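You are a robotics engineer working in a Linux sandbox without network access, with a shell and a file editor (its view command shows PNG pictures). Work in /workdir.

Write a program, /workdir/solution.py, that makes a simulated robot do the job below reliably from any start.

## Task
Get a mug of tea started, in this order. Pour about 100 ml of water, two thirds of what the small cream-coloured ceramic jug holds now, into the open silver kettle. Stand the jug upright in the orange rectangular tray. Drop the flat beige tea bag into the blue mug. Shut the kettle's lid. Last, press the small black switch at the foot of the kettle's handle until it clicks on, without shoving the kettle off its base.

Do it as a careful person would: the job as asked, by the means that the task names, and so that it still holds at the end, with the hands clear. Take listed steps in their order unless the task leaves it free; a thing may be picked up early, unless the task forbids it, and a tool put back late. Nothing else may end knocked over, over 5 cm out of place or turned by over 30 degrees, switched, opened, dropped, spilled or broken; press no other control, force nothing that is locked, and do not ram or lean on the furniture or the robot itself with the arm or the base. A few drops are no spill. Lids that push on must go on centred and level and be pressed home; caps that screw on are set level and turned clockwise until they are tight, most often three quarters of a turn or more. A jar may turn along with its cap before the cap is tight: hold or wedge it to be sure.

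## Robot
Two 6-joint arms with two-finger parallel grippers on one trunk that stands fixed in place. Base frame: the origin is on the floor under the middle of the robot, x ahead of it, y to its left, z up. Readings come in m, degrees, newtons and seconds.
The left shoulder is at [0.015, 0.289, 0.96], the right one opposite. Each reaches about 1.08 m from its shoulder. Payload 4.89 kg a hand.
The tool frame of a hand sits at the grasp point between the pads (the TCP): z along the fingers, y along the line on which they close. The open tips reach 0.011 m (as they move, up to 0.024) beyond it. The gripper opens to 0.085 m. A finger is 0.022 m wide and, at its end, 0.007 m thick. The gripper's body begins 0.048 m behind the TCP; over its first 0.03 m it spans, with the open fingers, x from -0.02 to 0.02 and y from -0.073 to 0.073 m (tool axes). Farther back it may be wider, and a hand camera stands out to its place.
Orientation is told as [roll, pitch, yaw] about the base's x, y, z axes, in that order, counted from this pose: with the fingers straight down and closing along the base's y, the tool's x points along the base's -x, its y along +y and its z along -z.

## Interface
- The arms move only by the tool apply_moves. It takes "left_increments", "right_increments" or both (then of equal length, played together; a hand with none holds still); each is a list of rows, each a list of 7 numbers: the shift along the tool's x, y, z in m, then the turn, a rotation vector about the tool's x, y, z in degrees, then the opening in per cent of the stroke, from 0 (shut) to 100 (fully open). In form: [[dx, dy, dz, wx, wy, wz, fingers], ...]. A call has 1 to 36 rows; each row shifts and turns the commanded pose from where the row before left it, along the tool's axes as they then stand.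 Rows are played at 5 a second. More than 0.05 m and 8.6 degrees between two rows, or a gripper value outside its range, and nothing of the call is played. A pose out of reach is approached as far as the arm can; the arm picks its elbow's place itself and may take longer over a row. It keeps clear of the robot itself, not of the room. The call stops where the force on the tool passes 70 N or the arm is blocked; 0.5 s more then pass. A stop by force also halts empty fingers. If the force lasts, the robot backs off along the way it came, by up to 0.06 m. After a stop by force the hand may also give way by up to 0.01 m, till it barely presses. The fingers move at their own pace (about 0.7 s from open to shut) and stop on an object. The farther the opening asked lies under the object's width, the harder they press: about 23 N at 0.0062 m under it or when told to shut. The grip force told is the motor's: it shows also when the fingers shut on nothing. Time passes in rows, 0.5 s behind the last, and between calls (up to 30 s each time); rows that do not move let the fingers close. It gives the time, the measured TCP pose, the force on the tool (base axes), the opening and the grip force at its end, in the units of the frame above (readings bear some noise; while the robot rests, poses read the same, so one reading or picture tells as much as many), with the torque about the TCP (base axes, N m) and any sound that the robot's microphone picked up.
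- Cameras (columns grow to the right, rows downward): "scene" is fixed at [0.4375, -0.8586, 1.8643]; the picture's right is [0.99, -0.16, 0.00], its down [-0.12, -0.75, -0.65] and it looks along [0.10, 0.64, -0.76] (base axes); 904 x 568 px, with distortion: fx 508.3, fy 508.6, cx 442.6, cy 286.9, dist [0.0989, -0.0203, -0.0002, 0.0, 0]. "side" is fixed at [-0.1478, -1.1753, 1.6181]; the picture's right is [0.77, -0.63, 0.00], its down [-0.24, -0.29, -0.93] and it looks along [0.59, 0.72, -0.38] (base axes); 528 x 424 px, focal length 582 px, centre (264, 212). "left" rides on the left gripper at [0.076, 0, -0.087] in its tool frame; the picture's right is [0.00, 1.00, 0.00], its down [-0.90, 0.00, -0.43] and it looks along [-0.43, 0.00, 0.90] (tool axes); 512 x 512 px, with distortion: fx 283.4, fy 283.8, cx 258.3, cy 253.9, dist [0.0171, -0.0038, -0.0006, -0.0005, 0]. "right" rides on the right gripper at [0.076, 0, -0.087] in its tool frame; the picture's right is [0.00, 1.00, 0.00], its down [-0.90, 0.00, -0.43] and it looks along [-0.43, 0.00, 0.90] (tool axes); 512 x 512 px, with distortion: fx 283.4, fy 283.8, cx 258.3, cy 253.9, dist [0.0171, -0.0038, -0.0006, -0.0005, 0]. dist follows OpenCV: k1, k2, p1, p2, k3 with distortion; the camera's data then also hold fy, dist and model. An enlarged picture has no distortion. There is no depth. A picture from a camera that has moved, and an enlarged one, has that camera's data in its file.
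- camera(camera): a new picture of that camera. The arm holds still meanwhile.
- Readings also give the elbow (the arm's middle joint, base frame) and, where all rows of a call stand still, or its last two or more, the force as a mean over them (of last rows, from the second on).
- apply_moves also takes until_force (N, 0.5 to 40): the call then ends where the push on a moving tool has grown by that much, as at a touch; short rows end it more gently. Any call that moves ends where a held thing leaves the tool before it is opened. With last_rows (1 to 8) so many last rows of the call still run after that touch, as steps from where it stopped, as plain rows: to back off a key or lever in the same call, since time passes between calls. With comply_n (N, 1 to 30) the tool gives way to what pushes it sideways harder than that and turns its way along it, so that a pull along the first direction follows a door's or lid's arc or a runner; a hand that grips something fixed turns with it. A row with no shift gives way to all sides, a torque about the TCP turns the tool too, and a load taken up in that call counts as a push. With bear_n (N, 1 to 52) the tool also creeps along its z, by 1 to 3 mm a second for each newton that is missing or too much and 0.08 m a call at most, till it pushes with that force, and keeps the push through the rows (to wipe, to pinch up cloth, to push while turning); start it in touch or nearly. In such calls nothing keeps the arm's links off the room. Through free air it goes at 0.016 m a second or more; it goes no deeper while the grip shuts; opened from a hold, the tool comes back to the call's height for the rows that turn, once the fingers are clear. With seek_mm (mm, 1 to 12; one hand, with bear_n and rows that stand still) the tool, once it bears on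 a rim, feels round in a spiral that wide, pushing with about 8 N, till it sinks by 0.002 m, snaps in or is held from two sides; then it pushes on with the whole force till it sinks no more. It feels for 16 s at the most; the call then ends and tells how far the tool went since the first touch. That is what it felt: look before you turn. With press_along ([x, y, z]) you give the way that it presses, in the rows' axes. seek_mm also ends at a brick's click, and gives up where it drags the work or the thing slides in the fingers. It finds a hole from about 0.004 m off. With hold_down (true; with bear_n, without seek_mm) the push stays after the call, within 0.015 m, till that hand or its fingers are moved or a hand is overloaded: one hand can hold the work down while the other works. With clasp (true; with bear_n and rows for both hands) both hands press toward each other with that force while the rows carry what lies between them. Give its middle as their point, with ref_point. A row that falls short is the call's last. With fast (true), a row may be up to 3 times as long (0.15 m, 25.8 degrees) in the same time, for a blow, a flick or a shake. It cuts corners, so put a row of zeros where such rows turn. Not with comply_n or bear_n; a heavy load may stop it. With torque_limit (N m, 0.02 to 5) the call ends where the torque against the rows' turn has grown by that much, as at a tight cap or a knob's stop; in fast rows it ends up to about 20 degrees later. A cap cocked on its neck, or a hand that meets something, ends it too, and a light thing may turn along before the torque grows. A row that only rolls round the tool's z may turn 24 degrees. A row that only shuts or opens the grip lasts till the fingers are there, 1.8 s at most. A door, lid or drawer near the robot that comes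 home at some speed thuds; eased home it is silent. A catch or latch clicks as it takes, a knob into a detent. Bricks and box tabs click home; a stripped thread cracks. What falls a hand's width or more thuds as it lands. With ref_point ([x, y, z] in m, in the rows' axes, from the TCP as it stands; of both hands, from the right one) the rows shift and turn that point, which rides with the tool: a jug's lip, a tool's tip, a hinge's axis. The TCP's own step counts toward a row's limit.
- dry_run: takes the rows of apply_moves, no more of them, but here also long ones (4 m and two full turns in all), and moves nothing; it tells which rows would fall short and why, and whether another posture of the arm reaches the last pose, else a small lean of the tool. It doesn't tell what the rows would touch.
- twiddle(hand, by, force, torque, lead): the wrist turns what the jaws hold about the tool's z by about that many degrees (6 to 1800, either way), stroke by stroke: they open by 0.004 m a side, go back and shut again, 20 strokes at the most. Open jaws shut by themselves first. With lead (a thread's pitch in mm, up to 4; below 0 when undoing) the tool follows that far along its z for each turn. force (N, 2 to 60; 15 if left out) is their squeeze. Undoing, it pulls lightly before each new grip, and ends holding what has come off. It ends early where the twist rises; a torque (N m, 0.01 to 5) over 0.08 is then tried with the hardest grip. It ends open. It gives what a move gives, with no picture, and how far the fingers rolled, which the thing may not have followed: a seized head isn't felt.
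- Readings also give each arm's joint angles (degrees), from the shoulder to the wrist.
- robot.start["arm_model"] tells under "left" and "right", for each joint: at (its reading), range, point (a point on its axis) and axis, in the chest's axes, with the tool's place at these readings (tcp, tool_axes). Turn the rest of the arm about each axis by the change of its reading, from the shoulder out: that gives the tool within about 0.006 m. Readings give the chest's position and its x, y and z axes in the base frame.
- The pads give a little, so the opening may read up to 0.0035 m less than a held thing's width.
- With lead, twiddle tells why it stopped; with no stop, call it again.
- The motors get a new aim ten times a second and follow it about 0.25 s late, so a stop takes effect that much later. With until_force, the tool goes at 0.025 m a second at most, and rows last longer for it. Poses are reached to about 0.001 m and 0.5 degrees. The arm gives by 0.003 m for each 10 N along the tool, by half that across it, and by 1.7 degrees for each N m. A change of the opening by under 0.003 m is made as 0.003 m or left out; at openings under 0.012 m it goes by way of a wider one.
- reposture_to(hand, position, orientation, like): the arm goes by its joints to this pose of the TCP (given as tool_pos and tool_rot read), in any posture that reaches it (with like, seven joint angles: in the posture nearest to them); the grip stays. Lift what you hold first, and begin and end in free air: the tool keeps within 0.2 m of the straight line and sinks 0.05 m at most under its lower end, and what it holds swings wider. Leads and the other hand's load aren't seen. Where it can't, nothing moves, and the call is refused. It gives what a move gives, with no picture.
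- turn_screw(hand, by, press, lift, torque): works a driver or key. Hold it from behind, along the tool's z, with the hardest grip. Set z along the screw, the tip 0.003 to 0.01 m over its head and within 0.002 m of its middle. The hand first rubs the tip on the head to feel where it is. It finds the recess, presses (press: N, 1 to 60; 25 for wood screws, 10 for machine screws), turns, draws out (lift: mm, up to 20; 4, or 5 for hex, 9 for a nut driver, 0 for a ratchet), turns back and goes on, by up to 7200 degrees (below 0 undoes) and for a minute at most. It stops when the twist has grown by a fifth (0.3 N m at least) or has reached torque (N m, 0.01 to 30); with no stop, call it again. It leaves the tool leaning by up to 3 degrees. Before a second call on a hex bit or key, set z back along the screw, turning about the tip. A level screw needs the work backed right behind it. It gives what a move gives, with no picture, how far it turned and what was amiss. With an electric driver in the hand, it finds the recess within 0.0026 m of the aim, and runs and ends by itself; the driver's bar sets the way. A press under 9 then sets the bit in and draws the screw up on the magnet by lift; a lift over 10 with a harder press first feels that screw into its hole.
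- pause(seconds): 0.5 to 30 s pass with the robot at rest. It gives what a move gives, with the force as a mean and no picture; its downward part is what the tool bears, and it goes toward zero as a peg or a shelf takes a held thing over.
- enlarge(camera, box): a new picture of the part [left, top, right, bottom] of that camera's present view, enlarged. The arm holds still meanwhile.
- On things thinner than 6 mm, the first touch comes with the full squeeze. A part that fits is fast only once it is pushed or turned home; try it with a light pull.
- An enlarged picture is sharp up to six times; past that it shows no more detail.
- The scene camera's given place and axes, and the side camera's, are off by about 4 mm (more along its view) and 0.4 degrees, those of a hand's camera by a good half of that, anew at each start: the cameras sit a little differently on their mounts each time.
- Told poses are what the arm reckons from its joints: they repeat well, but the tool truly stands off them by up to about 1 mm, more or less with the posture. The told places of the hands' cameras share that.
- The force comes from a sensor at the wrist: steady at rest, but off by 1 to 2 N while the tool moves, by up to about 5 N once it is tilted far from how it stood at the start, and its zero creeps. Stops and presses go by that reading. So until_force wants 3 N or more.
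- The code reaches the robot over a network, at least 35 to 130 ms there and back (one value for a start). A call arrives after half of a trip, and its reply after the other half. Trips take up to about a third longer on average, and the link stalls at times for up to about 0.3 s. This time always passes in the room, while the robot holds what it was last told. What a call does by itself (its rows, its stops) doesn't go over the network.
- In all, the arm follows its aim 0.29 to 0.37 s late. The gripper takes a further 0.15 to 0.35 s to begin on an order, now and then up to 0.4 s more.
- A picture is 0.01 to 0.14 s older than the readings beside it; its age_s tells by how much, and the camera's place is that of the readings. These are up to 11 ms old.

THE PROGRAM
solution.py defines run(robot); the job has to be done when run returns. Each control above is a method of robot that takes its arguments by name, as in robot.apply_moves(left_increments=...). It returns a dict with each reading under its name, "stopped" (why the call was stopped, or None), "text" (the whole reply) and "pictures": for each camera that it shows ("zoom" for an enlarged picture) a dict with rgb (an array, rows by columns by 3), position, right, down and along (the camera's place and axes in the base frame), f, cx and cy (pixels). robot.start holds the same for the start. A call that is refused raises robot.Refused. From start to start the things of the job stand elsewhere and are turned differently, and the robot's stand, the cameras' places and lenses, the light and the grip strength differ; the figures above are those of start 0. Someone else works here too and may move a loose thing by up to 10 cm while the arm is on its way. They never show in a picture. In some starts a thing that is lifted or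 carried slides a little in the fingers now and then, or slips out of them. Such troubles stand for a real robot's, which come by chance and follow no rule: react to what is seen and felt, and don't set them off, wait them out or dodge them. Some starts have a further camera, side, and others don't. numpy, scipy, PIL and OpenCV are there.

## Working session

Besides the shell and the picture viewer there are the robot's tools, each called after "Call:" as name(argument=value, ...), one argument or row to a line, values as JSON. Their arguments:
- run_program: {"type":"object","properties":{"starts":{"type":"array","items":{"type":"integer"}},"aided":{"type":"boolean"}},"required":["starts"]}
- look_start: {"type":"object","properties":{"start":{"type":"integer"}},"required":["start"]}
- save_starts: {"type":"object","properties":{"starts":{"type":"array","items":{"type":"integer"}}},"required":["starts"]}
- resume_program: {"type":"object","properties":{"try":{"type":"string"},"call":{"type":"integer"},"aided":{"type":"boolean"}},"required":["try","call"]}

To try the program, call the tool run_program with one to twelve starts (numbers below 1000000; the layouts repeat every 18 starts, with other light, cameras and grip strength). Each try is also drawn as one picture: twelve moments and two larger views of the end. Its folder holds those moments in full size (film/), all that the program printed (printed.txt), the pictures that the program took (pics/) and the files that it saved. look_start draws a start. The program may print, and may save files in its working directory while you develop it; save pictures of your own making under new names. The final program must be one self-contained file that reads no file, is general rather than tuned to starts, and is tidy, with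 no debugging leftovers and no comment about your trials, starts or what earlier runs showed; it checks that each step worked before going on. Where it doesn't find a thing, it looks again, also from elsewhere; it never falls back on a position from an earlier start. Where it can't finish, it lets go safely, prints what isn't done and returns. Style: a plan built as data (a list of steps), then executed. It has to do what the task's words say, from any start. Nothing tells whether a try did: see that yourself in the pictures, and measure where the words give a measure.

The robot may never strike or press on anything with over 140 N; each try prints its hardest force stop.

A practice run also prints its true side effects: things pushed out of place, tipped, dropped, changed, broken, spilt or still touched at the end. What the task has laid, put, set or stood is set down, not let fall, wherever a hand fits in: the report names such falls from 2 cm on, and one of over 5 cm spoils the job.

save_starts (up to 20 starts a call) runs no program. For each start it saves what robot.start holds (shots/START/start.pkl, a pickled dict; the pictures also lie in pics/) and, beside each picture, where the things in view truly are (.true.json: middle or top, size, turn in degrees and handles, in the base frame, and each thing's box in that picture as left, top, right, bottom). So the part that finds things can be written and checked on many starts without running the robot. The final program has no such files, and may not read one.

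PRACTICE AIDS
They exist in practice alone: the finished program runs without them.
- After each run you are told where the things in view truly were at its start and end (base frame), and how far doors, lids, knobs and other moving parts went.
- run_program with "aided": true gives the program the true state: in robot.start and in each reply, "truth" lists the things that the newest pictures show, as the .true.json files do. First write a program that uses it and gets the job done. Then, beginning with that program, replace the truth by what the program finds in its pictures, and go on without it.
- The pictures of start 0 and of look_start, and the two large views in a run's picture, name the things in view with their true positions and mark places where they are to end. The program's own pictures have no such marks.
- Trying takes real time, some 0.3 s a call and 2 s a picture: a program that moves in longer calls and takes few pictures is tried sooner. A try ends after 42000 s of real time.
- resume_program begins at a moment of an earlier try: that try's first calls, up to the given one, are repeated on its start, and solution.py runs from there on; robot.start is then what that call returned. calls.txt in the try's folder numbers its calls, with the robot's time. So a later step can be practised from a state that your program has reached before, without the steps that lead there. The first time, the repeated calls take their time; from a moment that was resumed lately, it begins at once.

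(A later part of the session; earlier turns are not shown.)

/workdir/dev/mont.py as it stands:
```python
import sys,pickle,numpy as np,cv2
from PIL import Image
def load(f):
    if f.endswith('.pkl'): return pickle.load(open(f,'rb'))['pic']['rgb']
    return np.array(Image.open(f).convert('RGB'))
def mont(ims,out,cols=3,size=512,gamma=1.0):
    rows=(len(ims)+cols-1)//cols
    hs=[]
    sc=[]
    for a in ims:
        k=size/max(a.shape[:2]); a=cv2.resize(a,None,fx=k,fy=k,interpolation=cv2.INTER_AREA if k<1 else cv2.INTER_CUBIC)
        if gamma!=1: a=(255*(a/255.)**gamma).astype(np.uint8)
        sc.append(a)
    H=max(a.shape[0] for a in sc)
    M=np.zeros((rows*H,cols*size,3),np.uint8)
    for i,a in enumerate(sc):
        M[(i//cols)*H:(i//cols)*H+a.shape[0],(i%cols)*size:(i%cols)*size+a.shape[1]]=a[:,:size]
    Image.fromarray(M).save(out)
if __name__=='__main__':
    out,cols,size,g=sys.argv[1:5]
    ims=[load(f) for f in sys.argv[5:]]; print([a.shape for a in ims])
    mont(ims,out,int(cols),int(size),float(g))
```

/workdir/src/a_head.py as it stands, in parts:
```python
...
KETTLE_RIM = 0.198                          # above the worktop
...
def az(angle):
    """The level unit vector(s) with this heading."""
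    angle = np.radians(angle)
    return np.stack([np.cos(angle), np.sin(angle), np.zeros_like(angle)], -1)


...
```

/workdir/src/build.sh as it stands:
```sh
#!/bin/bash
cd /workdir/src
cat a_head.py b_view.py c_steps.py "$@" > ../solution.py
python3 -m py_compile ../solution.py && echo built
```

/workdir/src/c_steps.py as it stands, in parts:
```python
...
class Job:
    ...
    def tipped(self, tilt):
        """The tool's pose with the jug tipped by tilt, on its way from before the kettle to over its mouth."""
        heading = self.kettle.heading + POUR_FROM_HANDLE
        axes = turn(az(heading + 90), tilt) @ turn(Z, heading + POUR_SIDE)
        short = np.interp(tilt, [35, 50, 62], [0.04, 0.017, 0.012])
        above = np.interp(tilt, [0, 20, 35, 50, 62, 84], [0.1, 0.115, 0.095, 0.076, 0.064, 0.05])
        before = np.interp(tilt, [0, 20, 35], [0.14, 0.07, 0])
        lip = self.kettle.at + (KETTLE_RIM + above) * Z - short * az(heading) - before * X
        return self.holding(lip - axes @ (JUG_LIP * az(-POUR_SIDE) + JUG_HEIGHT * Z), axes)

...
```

View /workdir/view/a.png

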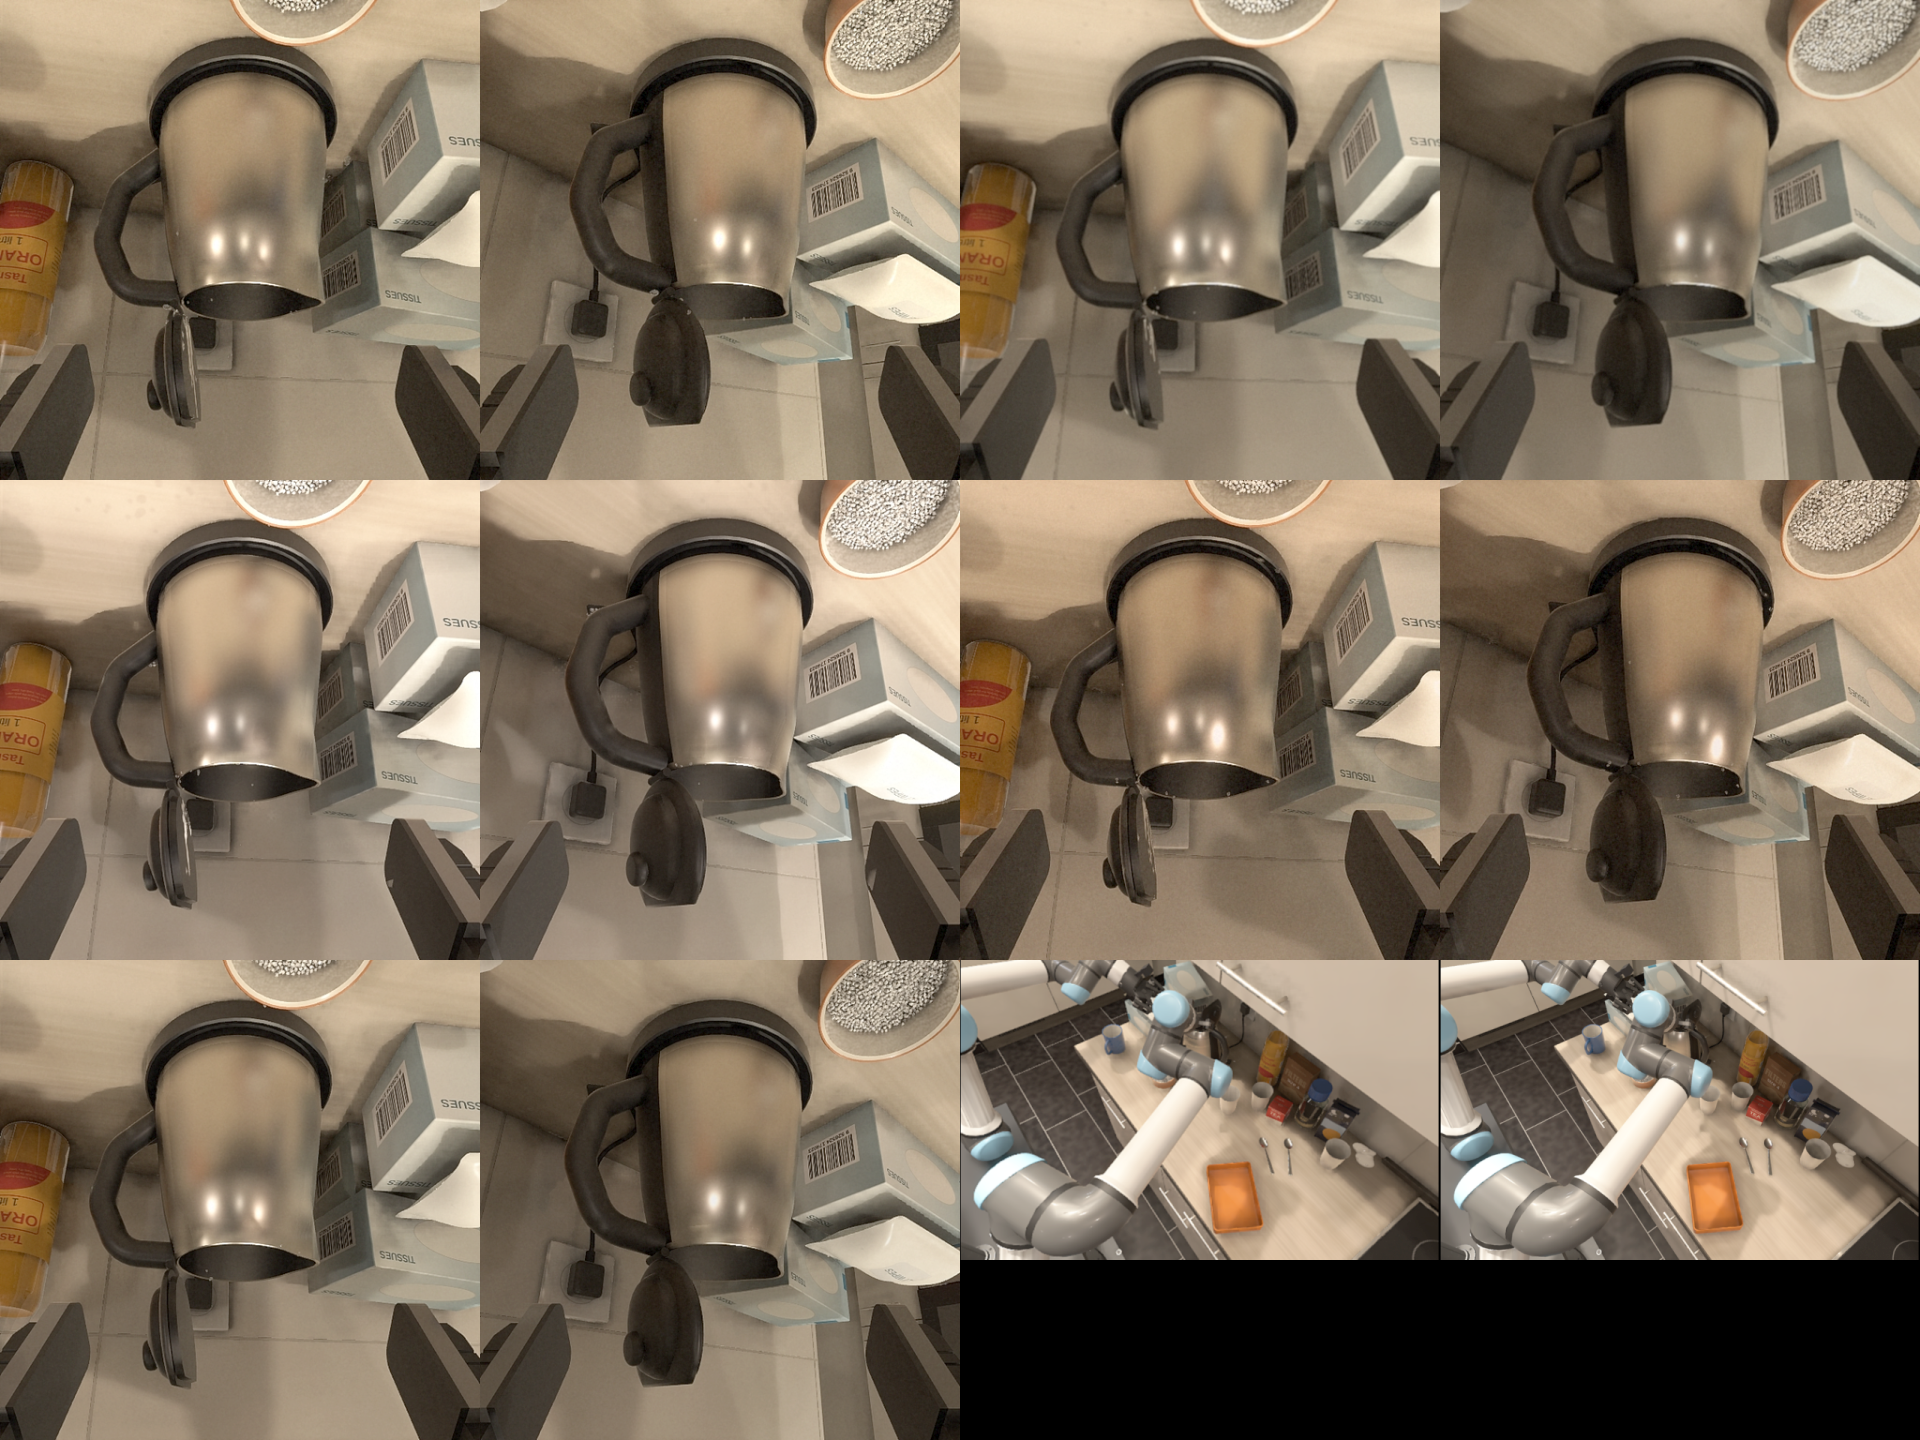

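```bash
cd /workdir/src; python3 - <<'E'
c=open('c_steps.py').read()
c=c.replace('''        lip = self.kettle.at + (KETTLE_RIM + above) * Z - short * az(heading) - before * X
''','''        mouth = self.kettle.at + KETTLE_RIM * Z - 0.006 * az(self.kettle.heading)
        lip = mouth + above * Z - short * az(heading) - before * X
''')
open('c_steps.py','w').write(c)
E
./build.sh z_aid.py z_fake.py
```

```text
built
```

Call:
run_program(
  starts=[220,222,224,229,231,233,218,219,221,216,226,227],
  aided=true,
)

```text
start 220: the program ran to its end; ended at 276 s after 162 calls; force stops 0; side effects: none; picture: runs/012_start220/film.png
truly, at the start (base frame, m): milk jug middle [0.633, -0.287, 0.971], turned -107.0 degrees; kettle middle [0.931, 0.049, 1.031], turned -78.0 degrees; parts tray middle [0.679, -0.467, 0.94], turned 6.0 degrees; tea bag middle [0.65, -0.07, 0.924]; mug middle [0.618, 0.397, 0.966], turned 9.0 degrees; kettle lid middle [0.936, 0.03, 1.177], turned to 82.0 degrees (shut 0.0, open 82.0); kettle switch middle [0.99, -0.012, 0.958], turned to -0.0 degrees (shut 0.0, open 14.0)
truly, at the end (base frame, m): milk jug middle [0.679, -0.463, 0.974], turned -133.0 degrees; kettle middle [0.931, 0.049, 1.031], turned -78.0 degrees; parts tray middle [0.679, -0.467, 0.94], turned 6.0 degrees; tea bag middle [0.602, 0.389, 0.936]; mug middle [0.618, 0.397, 0.966], turned 9.0 degrees; kettle lid middle [0.926, 0.075, 1.125], turned to -0.0 degrees (shut 0.0, open 82.0); kettle switch middle [0.99, -0.011, 0.949], turned to 14.0 degrees (shut 0.0, open 14.0)
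truly, parts that move: kettle lid turns from 0 (shut) to 82 (open) degrees: 82 at the start, -0 to 82 on the way, -0 at the end; kettle switch turns from 0 (shut) to 14 (open) degrees: -0 at the start, -0 to 14 on the way, 14 at the end; cutlery drawer slides from 0 (shut) to 420 (open) mm: 0 at the start, 0 to 0 on the way, 0 at the end; utensil drawer slides from 0 (shut) to 420 (open) mm: 0 at the start, 0 to 0 on the way, 0 at the end
   held left open 0.058 tilt 3 foot 1.114 model 1.1164 t 75.2
water 147.6635929879351 48.442395325290065 73.49487477412524
   held left open 0.058 tilt 6 foot 1.112 model 1.1173 t 98.1
water 45.49798735102352 48.442395325290065 73.49487477412524
   held left open 0.058 tilt 6 foot 0.944 model 0.9496 t 106.6
   held right open 0.0631 tilt 7 foot 0.988 model 0.9991 t 144.7
   held right open 0.0631 tilt 7 foot 0.944 model 0.9546 t 146.5
   heard click 243.0 [0.9, -3.9, 4.9] [0.9118, 0.0789, 1.1737]
   heard click 264.7 [-0.4, -3.3, 1.1] [0.9876, -0.0301, 0.9767]

start 222: the program ran to its end; ended at 273 s after 164 calls; force stops 0; side effects: none; picture: runs/012_start222/film.png
truly, at the start (base frame, m): milk jug middle [0.52, 0.045, 0.971], turned 13.0 degrees; kettle middle [0.831, 0.249, 1.031], turned -78.0 degrees; parts tray middle [0.682, -0.438, 0.94], turned -81.0 degrees; tea bag middle [0.55, 0.13, 0.924]; mug middle [0.523, 0.263, 0.966], turned 133.0 degrees; kettle lid middle [0.836, 0.23, 1.177], turned to 82.0 degrees (shut 0.0, open 82.0); kettle switch middle [0.89, 0.188, 0.958], turned to -0.0 degrees (shut 0.0, open 14.0)
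truly, at the end (base frame, m): milk jug middle [0.685, -0.438, 0.974], turned -129.0 degrees; kettle middle [0.831, 0.249, 1.031], turned -78.0 degrees; parts tray middle [0.682, -0.438, 0.94], turned -81.0 degrees; tea bag middle [0.537, 0.25, 0.934]; mug middle [0.523, 0.263, 0.966], turned 133.0 degrees; kettle lid middle [0.826, 0.275, 1.125], turned to -0.0 degrees (shut 0.0, open 82.0); kettle switch middle [0.89, 0.189, 0.949], turned to 14.0 degrees (shut 0.0, open 14.0)
truly, parts that move: kettle lid turns from 0 (shut) to 82 (open) degrees: 82 at the start, -0 to 82 on the way, -0 at the end; kettle switch turns from 0 (shut) to 14 (open) degrees: -0 at the start, -0 to 14 on the way, 14 at the end; hob power key slides from 0 (shut) to 2 (open) mm: -0 at the start, -0 to -0 on the way, -0 at the end; cutlery drawer slides from 0 (shut) to 420 (open) mm: 0 at the start, 0 to 0 on the way, 0 at the end; utensil drawer slides from 0 (shut) to 420 (open) mm: 0 at the start, 0 to 0 on the way, 0 at the end; hob minus key slides from 0 (shut) to 2 (open) mm: -0 at the start, -0 to -0 on the way, -0 at the end
   moved milk jug [0.521, 0.045, 0.979] 13.0 -> [0.535, 0.027, 0.979] -119.0 t 38.5 L [0.34 0.52 1.29] R [0.52 0.03 1.02]
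water 147.6635929879351 48.442395325290065 73.49487477412524
   held left open 0.0577 tilt 8 foot 1.107 model 1.117 t 103.8
water 45.49798735102352 48.442395325290065 73.49487477412524
   held left open 0.0577 tilt 9 foot 0.941 model 0.9505 t 110.9
   held right open 0.0633 tilt 6 foot 0.989 model 1.0001 t 153.0
   held right open 0.0633 tilt 6 foot 0.942 model 0.9534 t 154.6
   heard click 239.8 [-1.1, 1.8, 5.8] [0.8116, 0.2789, 1.1734]
   heard click 262.1 [-0.8, 0.7, 1.0] [0.8889, 0.1708, 0.9767]

start 224: the program ran to its end; ended at 308 s after 177 calls; force stops 0; side effects: none; picture: runs/012_start224/film.png
truly, at the start (base frame, m): milk jug middle [0.629, -0.083, 0.971], turned 29.0 degrees; kettle middle [0.881, 0.199, 1.031], turned -78.0 degrees; parts tray middle [0.627, -0.477, 0.94], turned 45.0 degrees; tea bag middle [0.6, 0.08, 0.924]; mug middle [0.552, 0.238, 0.966], turned 40.0 degrees; kettle lid middle [0.886, 0.18, 1.177], turned to 82.0 degrees (shut 0.0, open 82.0); kettle switch middle [0.94, 0.138, 0.958], turned to -0.0 degrees (shut 0.0, open 14.0)
truly, at the end (base frame, m): milk jug middle [0.636, -0.486, 0.975], turned -134.0 degrees; kettle middle [0.881, 0.199, 1.031], turned -78.0 degrees; parts tray middle [0.627, -0.477, 0.94], turned 45.0 degrees; tea bag middle [0.54, 0.235, 0.941]; mug middle [0.552, 0.238, 0.966], turned 40.0 degrees; kettle lid middle [0.876, 0.225, 1.125], turned to -0.0 degrees (shut 0.0, open 82.0); kettle switch middle [0.94, 0.139, 0.949], turned to 14.0 degrees (shut 0.0, open 14.0)
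truly, parts that move: kettle lid turns from 0 (shut) to 82 (open) degrees: 82 at the start, -0 to 82 on the way, -0 at the end; kettle switch turns from 0 (shut) to 14 (open) degrees: -0 at the start, -0 to 14 on the way, 14 at the end; cutlery drawer slides from 0 (shut) to 420 (open) mm: 0 at the start, 0 to 0 on the way, 0 at the end; utensil drawer slides from 0 (shut) to 420 (open) mm: 0 at the start, 0 to 0 on the way, 0 at the end; hob power key slides from 0 (shut) to 2 (open) mm: -0 at the start, -0 to -0 on the way, -0 at the end; hob minus key slides from 0 (shut) to 2 (open) mm: -0 at the start, -0 to -0 on the way, -0 at the end
   moved milk jug [0.629, -0.083, 0.978] 29.0 -> [0.636, -0.105, 0.978] -174.0 t 41.0 L [0.34 0.52 1.29] R [ 0.63 -0.09  1.02]
water 147.6635929879351 48.442395325290065 73.49487477412524
water 45.49798735102352 48.442395325290065 73.49487477412524
   moved milk jug [0.636, -0.106, 0.978] -174.0 -> [0.647, -0.097, 0.979] -112.0 t 147.4 L [0.34 0.52 1.29] R [ 0.64 -0.09  1.02]
   heard click 274.7 [0.5, 0.9, 6.1] [0.8613, 0.2296, 1.1733]
   heard click 297.1 [0.6, -1.4, -0.7] [0.938, 0.1202, 0.9767]

start 229: the program ran to its end; ended at 274 s after 160 calls; force stops 0; side effects: none; picture: runs/012_start229/film.png
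truly, at the start (base frame, m): milk jug middle [0.65, -0.015, 0.971], turned 155.0 degrees; kettle middle [0.831, 0.099, 1.031], turned -78.0 degrees; parts tray middle [0.531, -0.391, 0.94], turned -15.0 degrees; tea bag middle [0.55, -0.02, 0.924]; mug middle [0.632, 0.417, 0.966], turned -13.0 degrees; kettle lid middle [0.836, 0.08, 1.177], turned to 82.0 degrees (shut 0.0, open 82.0); kettle switch middle [0.89, 0.038, 0.958], turned to -0.0 degrees (shut 0.0, open 14.0)
truly, at the end (base frame, m): milk jug middle [0.529, -0.394, 0.975], turned -128.0 degrees; kettle middle [0.831, 0.099, 1.031], turned -78.0 degrees; parts tray middle [0.531, -0.391, 0.94], turned -15.0 degrees; tea bag middle [0.615, 0.42, 0.936]; mug middle [0.632, 0.417, 0.966], turned -13.0 degrees; kettle lid middle [0.826, 0.125, 1.125], turned to -0.0 degrees (shut 0.0, open 82.0); kettle switch middle [0.89, 0.039, 0.949], turned to 14.0 degrees (shut 0.0, open 14.0)
truly, parts that move: kettle lid turns from 0 (shut) to 82 (open) degrees: 82 at the start, -0 to 82 on the way, -0 at the end; kettle switch turns from 0 (shut) to 14 (open) degrees: -0 at the start, -0 to 14 on the way, 14 at the end; cutlery drawer slides from 0 (shut) to 420 (open) mm: 0 at the start, 0 to 0 on the way, 0 at the end; utensil drawer slides from 0 (shut) to 420 (open) mm: 0 at the start, 0 to 0 on the way, 0 at the end
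   moved milk jug [0.65, -0.015, 0.978] 155.0 -> [0.667, -0.009, 0.978] -117.0 t 39.4 L [0.34 0.52 1.29] R [ 0.66 -0.    1.02]
   held left open 0.058 tilt 5 foot 1.112 model 1.1171 t 81.2
water 147.6635929879351 48.442395325290065 73.49487477412524
   held left open 0.058 tilt 5 foot 1.112 model 1.1167 t 103.7
water 45.49798735102352 48.442395325290065 73.49487477412524
   held left open 0.0576 tilt 7 foot 0.942 model 0.9504 t 109.3
   held right open 0.0589 tilt 5 foot 0.994 model 0.9997 t 147.0
   held right open 0.0589 tilt 5 foot 0.949 model 0.9537 t 148.6
   heard click 241.9 [2.2, 4.2, 5.9] [0.8115, 0.1289, 1.1733]
   heard click 263.6 [-0.8, 3.1, -2.2] [0.8879, 0.0205, 0.9771]

start 231: the program ran to its end; ended at 277 s after 162 calls; force stops 0; side effects: none; picture: runs/012_start231/film.png
truly, at the start (base frame, m): milk jug middle [0.636, -0.087, 0.971], turned 165.0 degrees; kettle middle [0.831, 0.199, 1.031], turned -78.0 degrees; parts tray middle [0.508, -0.41, 0.94], turned -6.0 degrees; tea bag middle [0.55, 0.08, 0.924]; mug middle [0.574, 0.531, 0.966], turned 25.0 degrees; kettle lid middle [0.836, 0.181, 1.177], turned to 82.0 degrees (shut 0.0, open 82.0); kettle switch middle [0.89, 0.138, 0.958], turned to -0.0 degrees (shut 0.0, open 14.0)
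truly, at the end (base frame, m): milk jug middle [0.514, -0.417, 0.975], turned -131.0 degrees; kettle middle [0.831, 0.199, 1.031], turned -78.0 degrees; parts tray middle [0.508, -0.41, 0.94], turned -6.0 degrees; tea bag middle [0.549, 0.531, 0.94]; mug middle [0.574, 0.531, 0.966], turned 25.0 degrees; kettle lid middle [0.826, 0.225, 1.125], turned to -0.0 degrees (shut 0.0, open 82.0); kettle switch middle [0.89, 0.139, 0.949], turned to 14.0 degrees (shut 0.0, open 14.0)
truly, parts that move: kettle lid turns from 0 (shut) to 82 (open) degrees: 82 at the start, -0 to 82 on the way, -0 at the end; kettle switch turns from 0 (shut) to 14 (open) degrees: -0 at the start, -0 to 14 on the way, 14 at the end; cutlery drawer slides from 0 (shut) to 420 (open) mm: 0 at the start, 0 to 0 on the way, 0 at the end; utensil drawer slides from 0 (shut) to 420 (open) mm: 0 at the start, 0 to 0 on the way, 0 at the end; hob power key slides from 0 (shut) to 2 (open) mm: -0 at the start, -0 to -0 on the way, -0 at the end; hob minus key slides from 0 (shut) to 2 (open) mm: -0 at the start, -0 to -0 on the way, -0 at the end
   moved milk jug [0.636, -0.087, 0.978] 165.0 -> [0.65, -0.082, 0.979] -122.0 t 40.0 L [0.34 0.52 1.29] R [ 0.64 -0.08  1.02]
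water 147.6635929879351 48.442395325290065 73.49487477412524
water 45.49798735102352 48.442395325290065 73.49487477412524
   moved tea bag [0.557, 0.523, 0.996] None -> [0.549, 0.532, 0.94] None t 202.8 L [0.56 0.52 1.02] R [ 0.34 -0.52  1.29]
   heard click 244.8 [4.8, 1.1, 12.5] [0.8109, 0.2288, 1.1727]
   heard click 266.4 [3.5, -0.1, 1.6] [0.8905, 0.1192, 0.976]

start 233: the program ran to its end; ended at 268 s after 146 calls; force stops 0; side effects: none; picture: runs/012_start233/film.png
truly, at the start (base frame, m): milk jug middle [0.632, -0.212, 0.971], turned -149.0 degrees; kettle middle [0.881, 0.149, 1.031], turned -78.0 degrees; parts tray middle [0.588, -0.53, 0.94], turned 75.0 degrees; tea bag middle [0.6, 0.03, 0.924]; mug middle [0.653, 0.446, 0.966], turned 149.0 degrees; kettle lid middle [0.886, 0.13, 1.177], turned to 82.0 degrees (shut 0.0, open 82.0); kettle switch middle [0.94, 0.088, 0.958], turned to -0.0 degrees (shut 0.0, open 14.0)
truly, at the end (base frame, m): milk jug middle [0.597, -0.542, 0.974], turned -143.0 degrees; kettle middle [0.881, 0.149, 1.031], turned -78.0 degrees; parts tray middle [0.588, -0.53, 0.94], turned 75.0 degrees; tea bag middle [0.666, 0.43, 0.939]; mug middle [0.653, 0.446, 0.966], turned 149.0 degrees; kettle lid middle [0.876, 0.175, 1.125], turned to -0.0 degrees (shut 0.0, open 82.0); kettle switch middle [0.94, 0.089, 0.949], turned to 14.0 degrees (shut 0.0, open 14.0)
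truly, parts that move: kettle lid turns from 0 (shut) to 82 (open) degrees: 82 at the start, -0 to 82 on the way, -0 at the end; kettle switch turns from 0 (shut) to 14 (open) degrees: -0 at the start, -0 to 14 on the way, 14 at the end; cutlery drawer slides from 0 (shut) to 420 (open) mm: 0 at the start, 0 to 0 on the way, 0 at the end; utensil drawer slides from 0 (shut) to 420 (open) mm: 0 at the start, 0 to 0 on the way, 0 at the end; hob power key slides from 0 (shut) to 2 (open) mm: -0 at the start, -0 to -0 on the way, -0 at the end; hob minus key slides from 0 (shut) to 2 (open) mm: -0 at the start, -0 to -0 on the way, -0 at the end; hob plus key slides from 0 (shut) to 2 (open) mm: -0 at the start, -0 to -0 on the way, -0 at the end; hob one zone key slides from 0 (shut) to 2 (open) mm: -0 at the start, -0 to -0 on the way, -0 at the end
water 147.6635929879351 48.442395325290065 73.49487477412524
water 45.49798735102352 48.442395325290065 73.49487477412524
   heard click 232.2 [2.1, 0.1, 8.5] [0.8613, 0.1786, 1.1737]
   heard click 255.7 [0.6, -0.4, -1.0] [0.9381, 0.0707, 0.9767]

start 218: the program ran to its end; ended at 376 s after 220 calls; force stops 0; side effects: tea bag on the floor; picture: runs/012_start218/film.png
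truly, at the start (base frame, m): milk jug middle [0.517, -0.106, 0.971], turned 125.0 degrees; kettle middle [0.831, 0.149, 1.031], turned -78.0 degrees; parts tray middle [0.551, -0.43, 0.94], turned -5.0 degrees; tea bag middle [0.55, 0.03, 0.924]; mug middle [0.5, 0.508, 0.966], turned -7.0 degrees; kettle lid middle [0.836, 0.13, 1.177], turned to 82.0 degrees (shut 0.0, open 82.0); kettle switch middle [0.89, 0.088, 0.958], turned to -0.0 degrees (shut 0.0, open 14.0)
truly, at the end (base frame, m): milk jug middle [0.556, -0.439, 0.975], turned -132.0 degrees; kettle middle [0.831, 0.149, 1.031], turned -78.0 degrees; parts tray middle [0.551, -0.43, 0.94], turned -5.0 degrees; tea bag middle [0.343, 0.266, 0.011]; mug middle [0.5, 0.508, 0.966], turned -7.0 degrees; kettle lid middle [0.836, 0.131, 1.177], turned to 81.9 degrees (shut 0.0, open 82.0); kettle switch middle [0.89, 0.088, 0.958], turned to -0.0 degrees (shut 0.0, open 14.0); hob power key middle [0.521, -0.815, 0.926], slid to -0.0 (shut 0.0, open 0.002); hob minus key middle [0.521, -0.855, 0.926], slid to -0.0 (shut 0.0, open 0.002); hob plus key middle [0.521, -0.895, 0.926], slid to -0.0 (shut 0.0, open 0.002)
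truly, parts that move: kettle lid turns from 0 (shut) to 82 (open) degrees: 82 at the start, 81.9 to 82 on the way, 81.9 at the end; kettle switch turns from 0 (shut) to 14 (open) degrees: -0 at the start, -0 to -0 on the way, -0 at the end; cutlery drawer slides from 0 (shut) to 420 (open) mm: 0 at the start, 0 to 0 on the way, 0 at the end; utensil drawer slides from 0 (shut) to 420 (open) mm: 0 at the start, 0 to 0 on the way, 0 at the end; hob power key slides from 0 (shut) to 2 (open) mm: -0 at the start, -0 to -0 on the way, -0 at the end; hob minus key slides from 0 (shut) to 2 (open) mm: -0 at the start, -0 to -0 on the way, -0 at the end; hob plus key slides from 0 (shut) to 2 (open) mm: -0 at the start, -0 to -0 on the way, -0 at the end
   moved milk jug [0.517, -0.105, 0.978] 126.0 -> [0.537, -0.106, 0.979] -129.0 t 37.7 L [0.34 0.52 1.29] R [ 0.53 -0.1   1.02]
water 147.6635929879351 48.442395325290065 73.49487477412524
water 45.49798735102352 48.442395325290065 73.49487477412524
Trouble while trying to drop the tea bag into the mug: the tea bag is not in the mug 214.6
Trouble while trying to drop the tea bag into the mug: cannot find the tea bag 268.7
Trouble while trying to drop the tea bag into the mug: cannot find the tea bag 321.1
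Trouble while trying to drop the tea bag into the mug: cannot find the tea bag 373.6

start 219: the program ran to its end; ended at 288 s after 163 calls; force stops 0; side effects: none; picture: runs/012_start219/film.png
truly, at the start (base frame, m): milk jug middle [0.491, -0.245, 0.971], turned -6.0 degrees; kettle middle [0.831, 0.149, 1.031], turned -78.0 degrees; parts tray middle [0.667, -0.512, 0.94], turned -110.0 degrees; tea bag middle [0.55, 0.03, 0.924]; mug middle [0.567, 0.426, 0.966], turned -125.0 degrees; kettle lid middle [0.836, 0.13, 1.177], turned to 82.0 degrees (shut 0.0, open 82.0); kettle switch middle [0.89, 0.088, 0.958], turned to -0.0 degrees (shut 0.0, open 14.0)
truly, at the end (base frame, m): milk jug middle [0.674, -0.52, 0.974], turned -136.0 degrees; kettle middle [0.831, 0.149, 1.031], turned -78.0 degrees; parts tray middle [0.667, -0.512, 0.94], turned -110.0 degrees; tea bag middle [0.571, 0.433, 0.939]; mug middle [0.567, 0.426, 0.966], turned -125.0 degrees; kettle lid middle [0.826, 0.175, 1.125], turned to -0.0 degrees (shut 0.0, open 82.0); kettle switch middle [0.89, 0.089, 0.949], turned to 14.0 degrees (shut 0.0, open 14.0)
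truly, parts that move: kettle lid turns from 0 (shut) to 82 (open) degrees: 82 at the start, -0 to 82 on the way, -0 at the end; kettle switch turns from 0 (shut) to 14 (open) degrees: -0 at the start, -0 to 14 on the way, 14 at the end; cutlery drawer slides from 0 (shut) to 420 (open) mm: 0 at the start, 0 to 0 on the way, 0 at the end; utensil drawer slides from 0 (shut) to 420 (open) mm: 0 at the start, 0 to 0 on the way, 0 at the end
   moved milk jug [0.49, -0.245, 0.978] -6.0 -> [0.497, -0.268, 0.978] -140.0 t 38.2 L [0.34 0.52 1.29] R [ 0.49 -0.26  1.02]
   held left open 0.0581 tilt 5 foot 1.11 model 1.1156 t 82.4
water 147.6635929879351 48.442395325290065 73.49487477412524
   held left open 0.0581 tilt 5 foot 1.111 model 1.1177 t 105.5
water 45.49798735102352 48.442395325290065 73.49487477412524
   held left open 0.0581 tilt 5 foot 0.946 model 0.9515 t 114.7
   heard click 253.2 [3.1, 2.1, 12.3] [0.8112, 0.1785, 1.174]
   heard click 276.1 [0.2, 1.0, 0.8] [0.8896, 0.0712, 0.977]

start 221: the program ran to its end; ended at 282 s after 159 calls; force stops 0; side effects: none; picture: runs/012_start221/film.png
truly, at the start (base frame, m): milk jug middle [0.559, -0.185, 0.971], turned 139.0 degrees; kettle middle [0.831, 0.149, 1.031], turned -78.0 degrees; parts tray middle [0.606, -0.452, 0.94], turned -166.0 degrees; tea bag middle [0.55, 0.03, 0.924]; mug middle [0.551, 0.351, 0.966], turned -47.0 degrees; kettle lid middle [0.836, 0.13, 1.177], turned to 82.0 degrees (shut 0.0, open 82.0); kettle switch middle [0.89, 0.088, 0.958], turned to -0.0 degrees (shut 0.0, open 14.0)
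truly, at the end (base frame, m): milk jug middle [0.616, -0.462, 0.975], turned -132.0 degrees; kettle middle [0.831, 0.149, 1.031], turned -78.0 degrees; parts tray middle [0.606, -0.452, 0.94], turned -166.0 degrees; tea bag middle [0.535, 0.368, 0.936]; mug middle [0.551, 0.351, 0.966], turned -47.0 degrees; kettle lid middle [0.826, 0.175, 1.125], turned to -0.0 degrees (shut 0.0, open 82.0); kettle switch middle [0.89, 0.089, 0.949], turned to 14.0 degrees (shut 0.0, open 14.0)
truly, parts that move: kettle lid turns from 0 (shut) to 82 (open) degrees: 82 at the start, -0 to 82 on the way, -0 at the end; kettle switch turns from 0 (shut) to 14 (open) degrees: -0 at the start, -0 to 14 on the way, 14 at the end; cutlery drawer slides from 0 (shut) to 420 (open) mm: 0 at the start, 0 to 0 on the way, 0 at the end; utensil drawer slides from 0 (shut) to 420 (open) mm: 0 at the start, 0 to 0 on the way, 0 at the end
   moved milk jug [0.559, -0.185, 0.978] 139.0 -> [0.577, -0.184, 0.978] -131.0 t 38.9 L [0.34 0.52 1.29] R [ 0.57 -0.18  1.03]
water 147.6635929879351 48.442395325290065 73.49487477412524
water 45.49798735102352 48.442395325290065 73.49487477412524
   heard click 247.9 [-0.4, 1.6, 6.0] [0.8116, 0.1794, 1.1734]
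   heard click 270.9 [0.8, 0.3, 2.1] [0.8894, 0.0704, 0.9774]

start 216: the program ran to its end; ended at 293 s after 160 calls; force stops 0; side effects: none; picture: runs/012_start216/film.png
truly, at the start (base frame, m): milk jug middle [0.526, -0.176, 0.971], turned -4.0 degrees; kettle middle [0.831, 0.099, 1.031], turned -78.0 degrees; parts tray middle [0.614, -0.518, 0.94], turned 68.0 degrees; tea bag middle [0.55, -0.02, 0.924]; mug middle [0.583, 0.374, 0.966], turned -72.0 degrees; kettle lid middle [0.836, 0.081, 1.177], turned to 82.0 degrees (shut 0.0, open 82.0); kettle switch middle [0.89, 0.038, 0.958], turned to -0.0 degrees (shut 0.0, open 14.0)
truly, at the end (base frame, m): milk jug middle [0.622, -0.528, 0.975], turned -139.0 degrees; kettle middle [0.831, 0.099, 1.031], turned -78.0 degrees; parts tray middle [0.614, -0.518, 0.94], turned 68.0 degrees; tea bag middle [0.58, 0.388, 0.938]; mug middle [0.583, 0.374, 0.966], turned -72.0 degrees; kettle lid middle [0.826, 0.125, 1.125], turned to -0.0 degrees (shut 0.0, open 82.0); kettle switch middle [0.89, 0.039, 0.949], turned to 14.0 degrees (shut 0.0, open 14.0)
truly, parts that move: kettle lid turns from 0 (shut) to 82 (open) degrees: 82 at the start, -0 to 82 on the way, -0 at the end; kettle switch turns from 0 (shut) to 14 (open) degrees: -0 at the start, -0 to 14 on the way, 14 at the end; cutlery drawer slides from 0 (shut) to 420 (open) mm: 0 at the start, 0 to 0 on the way, 0 at the end; utensil drawer slides from 0 (shut) to 420 (open) mm: 0 at the start, 0 to 0 on the way, 0 at the end; hob power key slides from 0 (shut) to 2 (open) mm: -0 at the start, -0 to -0 on the way, -0 at the end
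   moved milk jug [0.526, -0.176, 0.978] -4.0 -> [0.535, -0.197, 0.979] -135.0 t 41.9 L [0.34 0.52 1.29] R [ 0.53 -0.19  1.02]
water 147.6635929879351 48.442395325290065 73.49487477412524
water 45.49798735102352 48.442395325290065 73.49487477412524
   heard click 257.3 [-3.2, 0.5, 1.1] [0.811, 0.1291, 1.1738]
   heard click 281.7 [-2.9, 1.2, -1.1] [0.8897, 0.02, 0.9764]

start 226: the program ran to its end; ended at 288 s after 164 calls; force stops 0; side effects: none; picture: runs/012_start226/film.png
truly, at the start (base frame, m): milk jug middle [0.557, -0.149, 0.971], turned 64.0 degrees; kettle middle [0.831, 0.149, 1.031], turned -78.0 degrees; parts tray middle [0.576, -0.452, 0.94], turned 101.0 degrees; tea bag middle [0.55, 0.03, 0.924]; mug middle [0.587, 0.465, 0.966], turned 55.0 degrees; kettle lid middle [0.836, 0.13, 1.177], turned to 82.0 degrees (shut 0.0, open 82.0); kettle switch middle [0.89, 0.088, 0.958], turned to -0.0 degrees (shut 0.0, open 14.0)
truly, at the end (base frame, m): milk jug middle [0.584, -0.456, 0.975], turned -134.0 degrees; kettle middle [0.831, 0.149, 1.031], turned -78.0 degrees; parts tray middle [0.576, -0.452, 0.94], turned 101.0 degrees; tea bag middle [0.586, 0.451, 0.939]; mug middle [0.587, 0.465, 0.966], turned 55.0 degrees; kettle lid middle [0.826, 0.175, 1.125], turned to -0.0 degrees (shut 0.0, open 82.0); kettle switch middle [0.89, 0.089, 0.949], turned to 14.0 degrees (shut 0.0, open 14.0)
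truly, parts that move: kettle lid turns from 0 (shut) to 82 (open) degrees: 82 at the start, -0 to 82 on the way, -0 at the end; kettle switch turns from 0 (shut) to 14 (open) degrees: -0 at the start, -0 to 14 on the way, 14 at the end; cutlery drawer slides from 0 (shut) to 420 (open) mm: 0 at the start, 0 to 0 on the way, 0 at the end; utensil drawer slides from 0 (shut) to 420 (open) mm: 0 at the start, 0 to 0 on the way, 0 at the end; hob power key slides from 0 (shut) to 2 (open) mm: -0 at the start, -0 to -0 on the way, -0 at the end
   moved milk jug [0.557, -0.149, 0.978] 64.0 -> [0.577, -0.162, 0.978] -131.0 t 39.3 L [0.34 0.52 1.29] R [ 0.57 -0.15  1.02]
water 147.6635929879351 48.442395325290065 73.49487477412524
water 45.49798735102352 48.442395325290065 73.49487477412524
   heard click 254.1 [2.5, 2.9, 14.1] [0.8116, 0.1788, 1.1732]
   heard click 276.7 [0.7, 0.5, 0.8] [0.889, 0.071, 0.9772]

start 227: the program ran to its end; ended at 291 s after 163 calls; force stops 0; side effects: none; picture: runs/012_start227/film.png
truly, at the start (base frame, m): milk jug middle [0.588, -0.175, 0.971], turned 17.0 degrees; kettle middle [0.881, 0.099, 1.031], turned -78.0 degrees; parts tray middle [0.581, -0.377, 0.94], turned 13.0 degrees; tea bag middle [0.6, -0.02, 0.924]; mug middle [0.575, 0.435, 0.966], turned -89.0 degrees; kettle lid middle [0.886, 0.08, 1.177], turned to 82.0 degrees (shut 0.0, open 82.0); kettle switch middle [0.94, 0.038, 0.958], turned to -0.0 degrees (shut 0.0, open 14.0)
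truly, at the end (base frame, m): milk jug middle [0.583, -0.376, 0.975], turned -125.0 degrees; kettle middle [0.881, 0.099, 1.031], turned -78.0 degrees; parts tray middle [0.581, -0.377, 0.94], turned 13.0 degrees; tea bag middle [0.585, 0.451, 0.94]; mug middle [0.575, 0.435, 0.966], turned -89.0 degrees; kettle lid middle [0.876, 0.125, 1.125], turned to -0.0 degrees (shut 0.0, open 82.0); kettle switch middle [0.94, 0.039, 0.949], turned to 14.0 degrees (shut 0.0, open 14.0)
truly, parts that move: kettle lid turns from 0 (shut) to 82 (open) degrees: 82 at the start, -0 to 82 on the way, -0 at the end; kettle switch turns from 0 (shut) to 14 (open) degrees: -0 at the start, -0 to 14 on the way, 14 at the end; cutlery drawer slides from 0 (shut) to 420 (open) mm: 0 at the start, 0 to 0 on the way, 0 at the end; utensil drawer slides from 0 (shut) to 420 (open) mm: 0 at the start, 0 to 0 on the way, 0 at the end
   moved milk jug [0.587, -0.176, 0.978] 17.0 -> [0.603, -0.195, 0.974] -133.0 t 41.4 L [0.34 0.52 1.29] R [ 0.59 -0.19  1.02]
water 147.6635929879351 48.442395325290065 73.49487477412524
water 45.49798735102352 48.442395325290065 73.49487477412524
   held left open 0.0579 tilt 3 foot 0.947 model 0.9495 t 115.1
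   held right open 0.0627 tilt 6 foot 0.989 model 1.0002 t 152.9
   held right open 0.0627 tilt 6 foot 0.943 model 0.9537 t 154.7
   heard click 257.3 [0.1, -1.1, 12.2] [0.8606, 0.1293, 1.1733]
   heard click 279.7 [0.8, -3.0, 1.9] [0.94, 0.0217, 0.9768]
```

```bash
cd /workdir; python3 - <<'E'
import pickle,glob
for f in sorted(glob.glob('runs/012_start218/*.pkl'))[22:33]:
    d=pickle.load(open(f,'rb')); t=d['truth'].get('tea bag'); s=d['state']
    print(f[18:],s['t'],s['left_tool_pos'],s['left_tool_rot'],s['left_opening'],s['left_gripper_force'],t['centre'],'tea bag' in d['seen'])
for r in sorted(glob.glob('runs/012_*')):
    for f in glob.glob(r+'/*bag_to_mug_l.pkl'):
        d=pickle.load(open(f,'rb')); s=d['state']; print(r,s['left_opening'],s['left_gripper_force'],s['left_tool_pos'],d['truth']['tea bag']['centre'])
E
sed -n 95,125p runs/012_start218/calls.txt | tr '\n' ';'; python3 dev/mont.py view/a.png 4 480 1 runs/012_start218/02[4-9]*.pkl runs/012_start221/*bag_to_mug_l.pkl runs/012_start216/*bag_to_mug_l.pkl
```

```text
022_inspect-tray_rz.pkl 168.0 [0.3407, 0.5208, 1.2882] [-0.1, 0.0, 0.0] 0.0852 0.0 [0.55, 0.03, 0.924] True
023_inspect-mug_lz.pkl 173.4 [0.5167, 0.5321, 1.0977] [0.0, -6.0, 30.2] 0.0852 0.0 [0.55, 0.03, 0.924] True
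024_inspect-bag_lz.pkl 179.5 [0.5841, 0.0142, 1.0318] [-0.2, -6.1, -26.2] 0.0852 0.1 [0.55, 0.03, 0.924] True
025_confirm-bag_lz.pkl 182.7 [0.5501, 0.0301, 0.9751] [0.0, 0.0, -10.1] 0.0624 0.0 [0.55, 0.03, 0.924] True
026_bag_to_mug_l.pkl 206.8 [0.48, 0.5102, 1.0716] [0.2, 0.2, 30.2] 0.0084 41.9 [0.482, 0.512, 1.053] True
027_inspect-mug_lz.pkl 214.6 [0.517, 0.5319, 1.0984] [-0.1, -6.1, 30.2] 0.0352 0.0 [0.512, 0.535, 1.08] True
028_bag_to_mug_lz.pkl 214.6 [0.517, 0.5319, 1.0984] [-0.1, -6.1, 30.2] 0.0352 0.0 [0.512, 0.535, 1.08] True
029_inspect-mug_lz.pkl 220.3 [0.5167, 0.532, 1.0978] [-0.1, -6.2, 30.6] 0.0852 0.1 [0.499, 0.556, 1.093] True
030_inspect-bag_lz.pkl 227.9 [0.5839, 0.0123, 1.0322] [-0.1, -6.2, -26.1] 0.0852 0.2 [0.594, 0.04, 1.027] True
031_search_rz.pkl 236.4 [0.3404, 0.5194, 1.2921] [0.4, 0.0, 0.0] 0.0852 0.1 [0.343, 0.266, 0.011] True
032_search_lz.pkl 243.9 [0.6191, 0.1506, 1.2511] [-0.3, -10.0, 0.2] 0.0852 0.1 [0.343, 0.266, 0.011] True
runs/012_start216 0.0094 29.7 [0.5764, 0.3926, 1.0721] [0.576, 0.392, 1.052]
runs/012_start218 0.0084 41.9 [0.48, 0.5102, 1.0716] [0.482, 0.512, 1.053]
runs/012_start219 0.0104 13.8 [0.578, 0.4421, 1.0718] [0.577, 0.442, 1.053]
runs/012_start220 0.0092 31.9 [0.5987, 0.3942, 1.0719] [0.599, 0.394, 1.053]
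runs/012_start221 0.0096 28.9 [0.538, 0.3654, 1.0727] [0.537, 0.366, 1.058]
runs/012_start222 0.014 21.6 [0.5358, 0.2477, 1.0717] [0.538, 0.249, 1.058]
runs/012_start224 0.0084 34.7 [0.5374, 0.2252, 1.0723] [0.534, 0.226, 1.063]
runs/012_start226 0.0088 31.5 [0.5759, 0.449, 1.0727] [0.575, 0.449, 1.053]
runs/012_start227 0.0096 33.3 [0.5751, 0.4532, 1.0719] [0.577, 0.455, 1.054]
runs/012_start229 0.0101 34.2 [0.6127, 0.4218, 1.0715] [0.614, 0.422, 1.055]
runs/012_start231 0.0088 29.7 [0.5558, 0.5228, 1.0718] [0.557, 0.523, 1.052]
runs/012_start233 0.0096 24.3 [0.6694, 0.4356, 1.0723] [0.67, 0.435, 1.054]
95 173.4 s apply_moves;96 173.6 s enlarge;97 174.4 s apply_moves;98 178.1 s apply_moves;99 179.5 s apply_moves;100 179.6 s enlarge;101 181.4 s apply_moves;102 182.7 s apply_moves;103 182.7 s enlarge;104 184.0 s apply_moves;105 187.3 s apply_moves;106 188.4 s apply_moves;107 194.4 s apply_moves;108 195.3 s apply_moves;109 198.3 s apply_moves;110 200.0 s apply_moves;111 202.3 s apply_moves;112 205.7 s apply_moves;113 206.8 s apply_moves;114 206.8 s camera;115 208.5 s apply_moves;116 210.1 s apply_moves;117 211.4 s apply_moves;118 212.4 s apply_moves;119 213.6 s apply_moves;120 214.6 s apply_moves;121 214.6 s enlarge;122 214.7 s enlarge;123 215.9 s apply_moves;124 217.8 s apply_moves;125 218.6 s apply_moves;[(512, 512, 3), (512, 512, 3), (512, 512, 3), (512, 512, 3), (512, 512, 3), (512, 512, 3), (512, 512, 3), (512, 512, 3)]
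```

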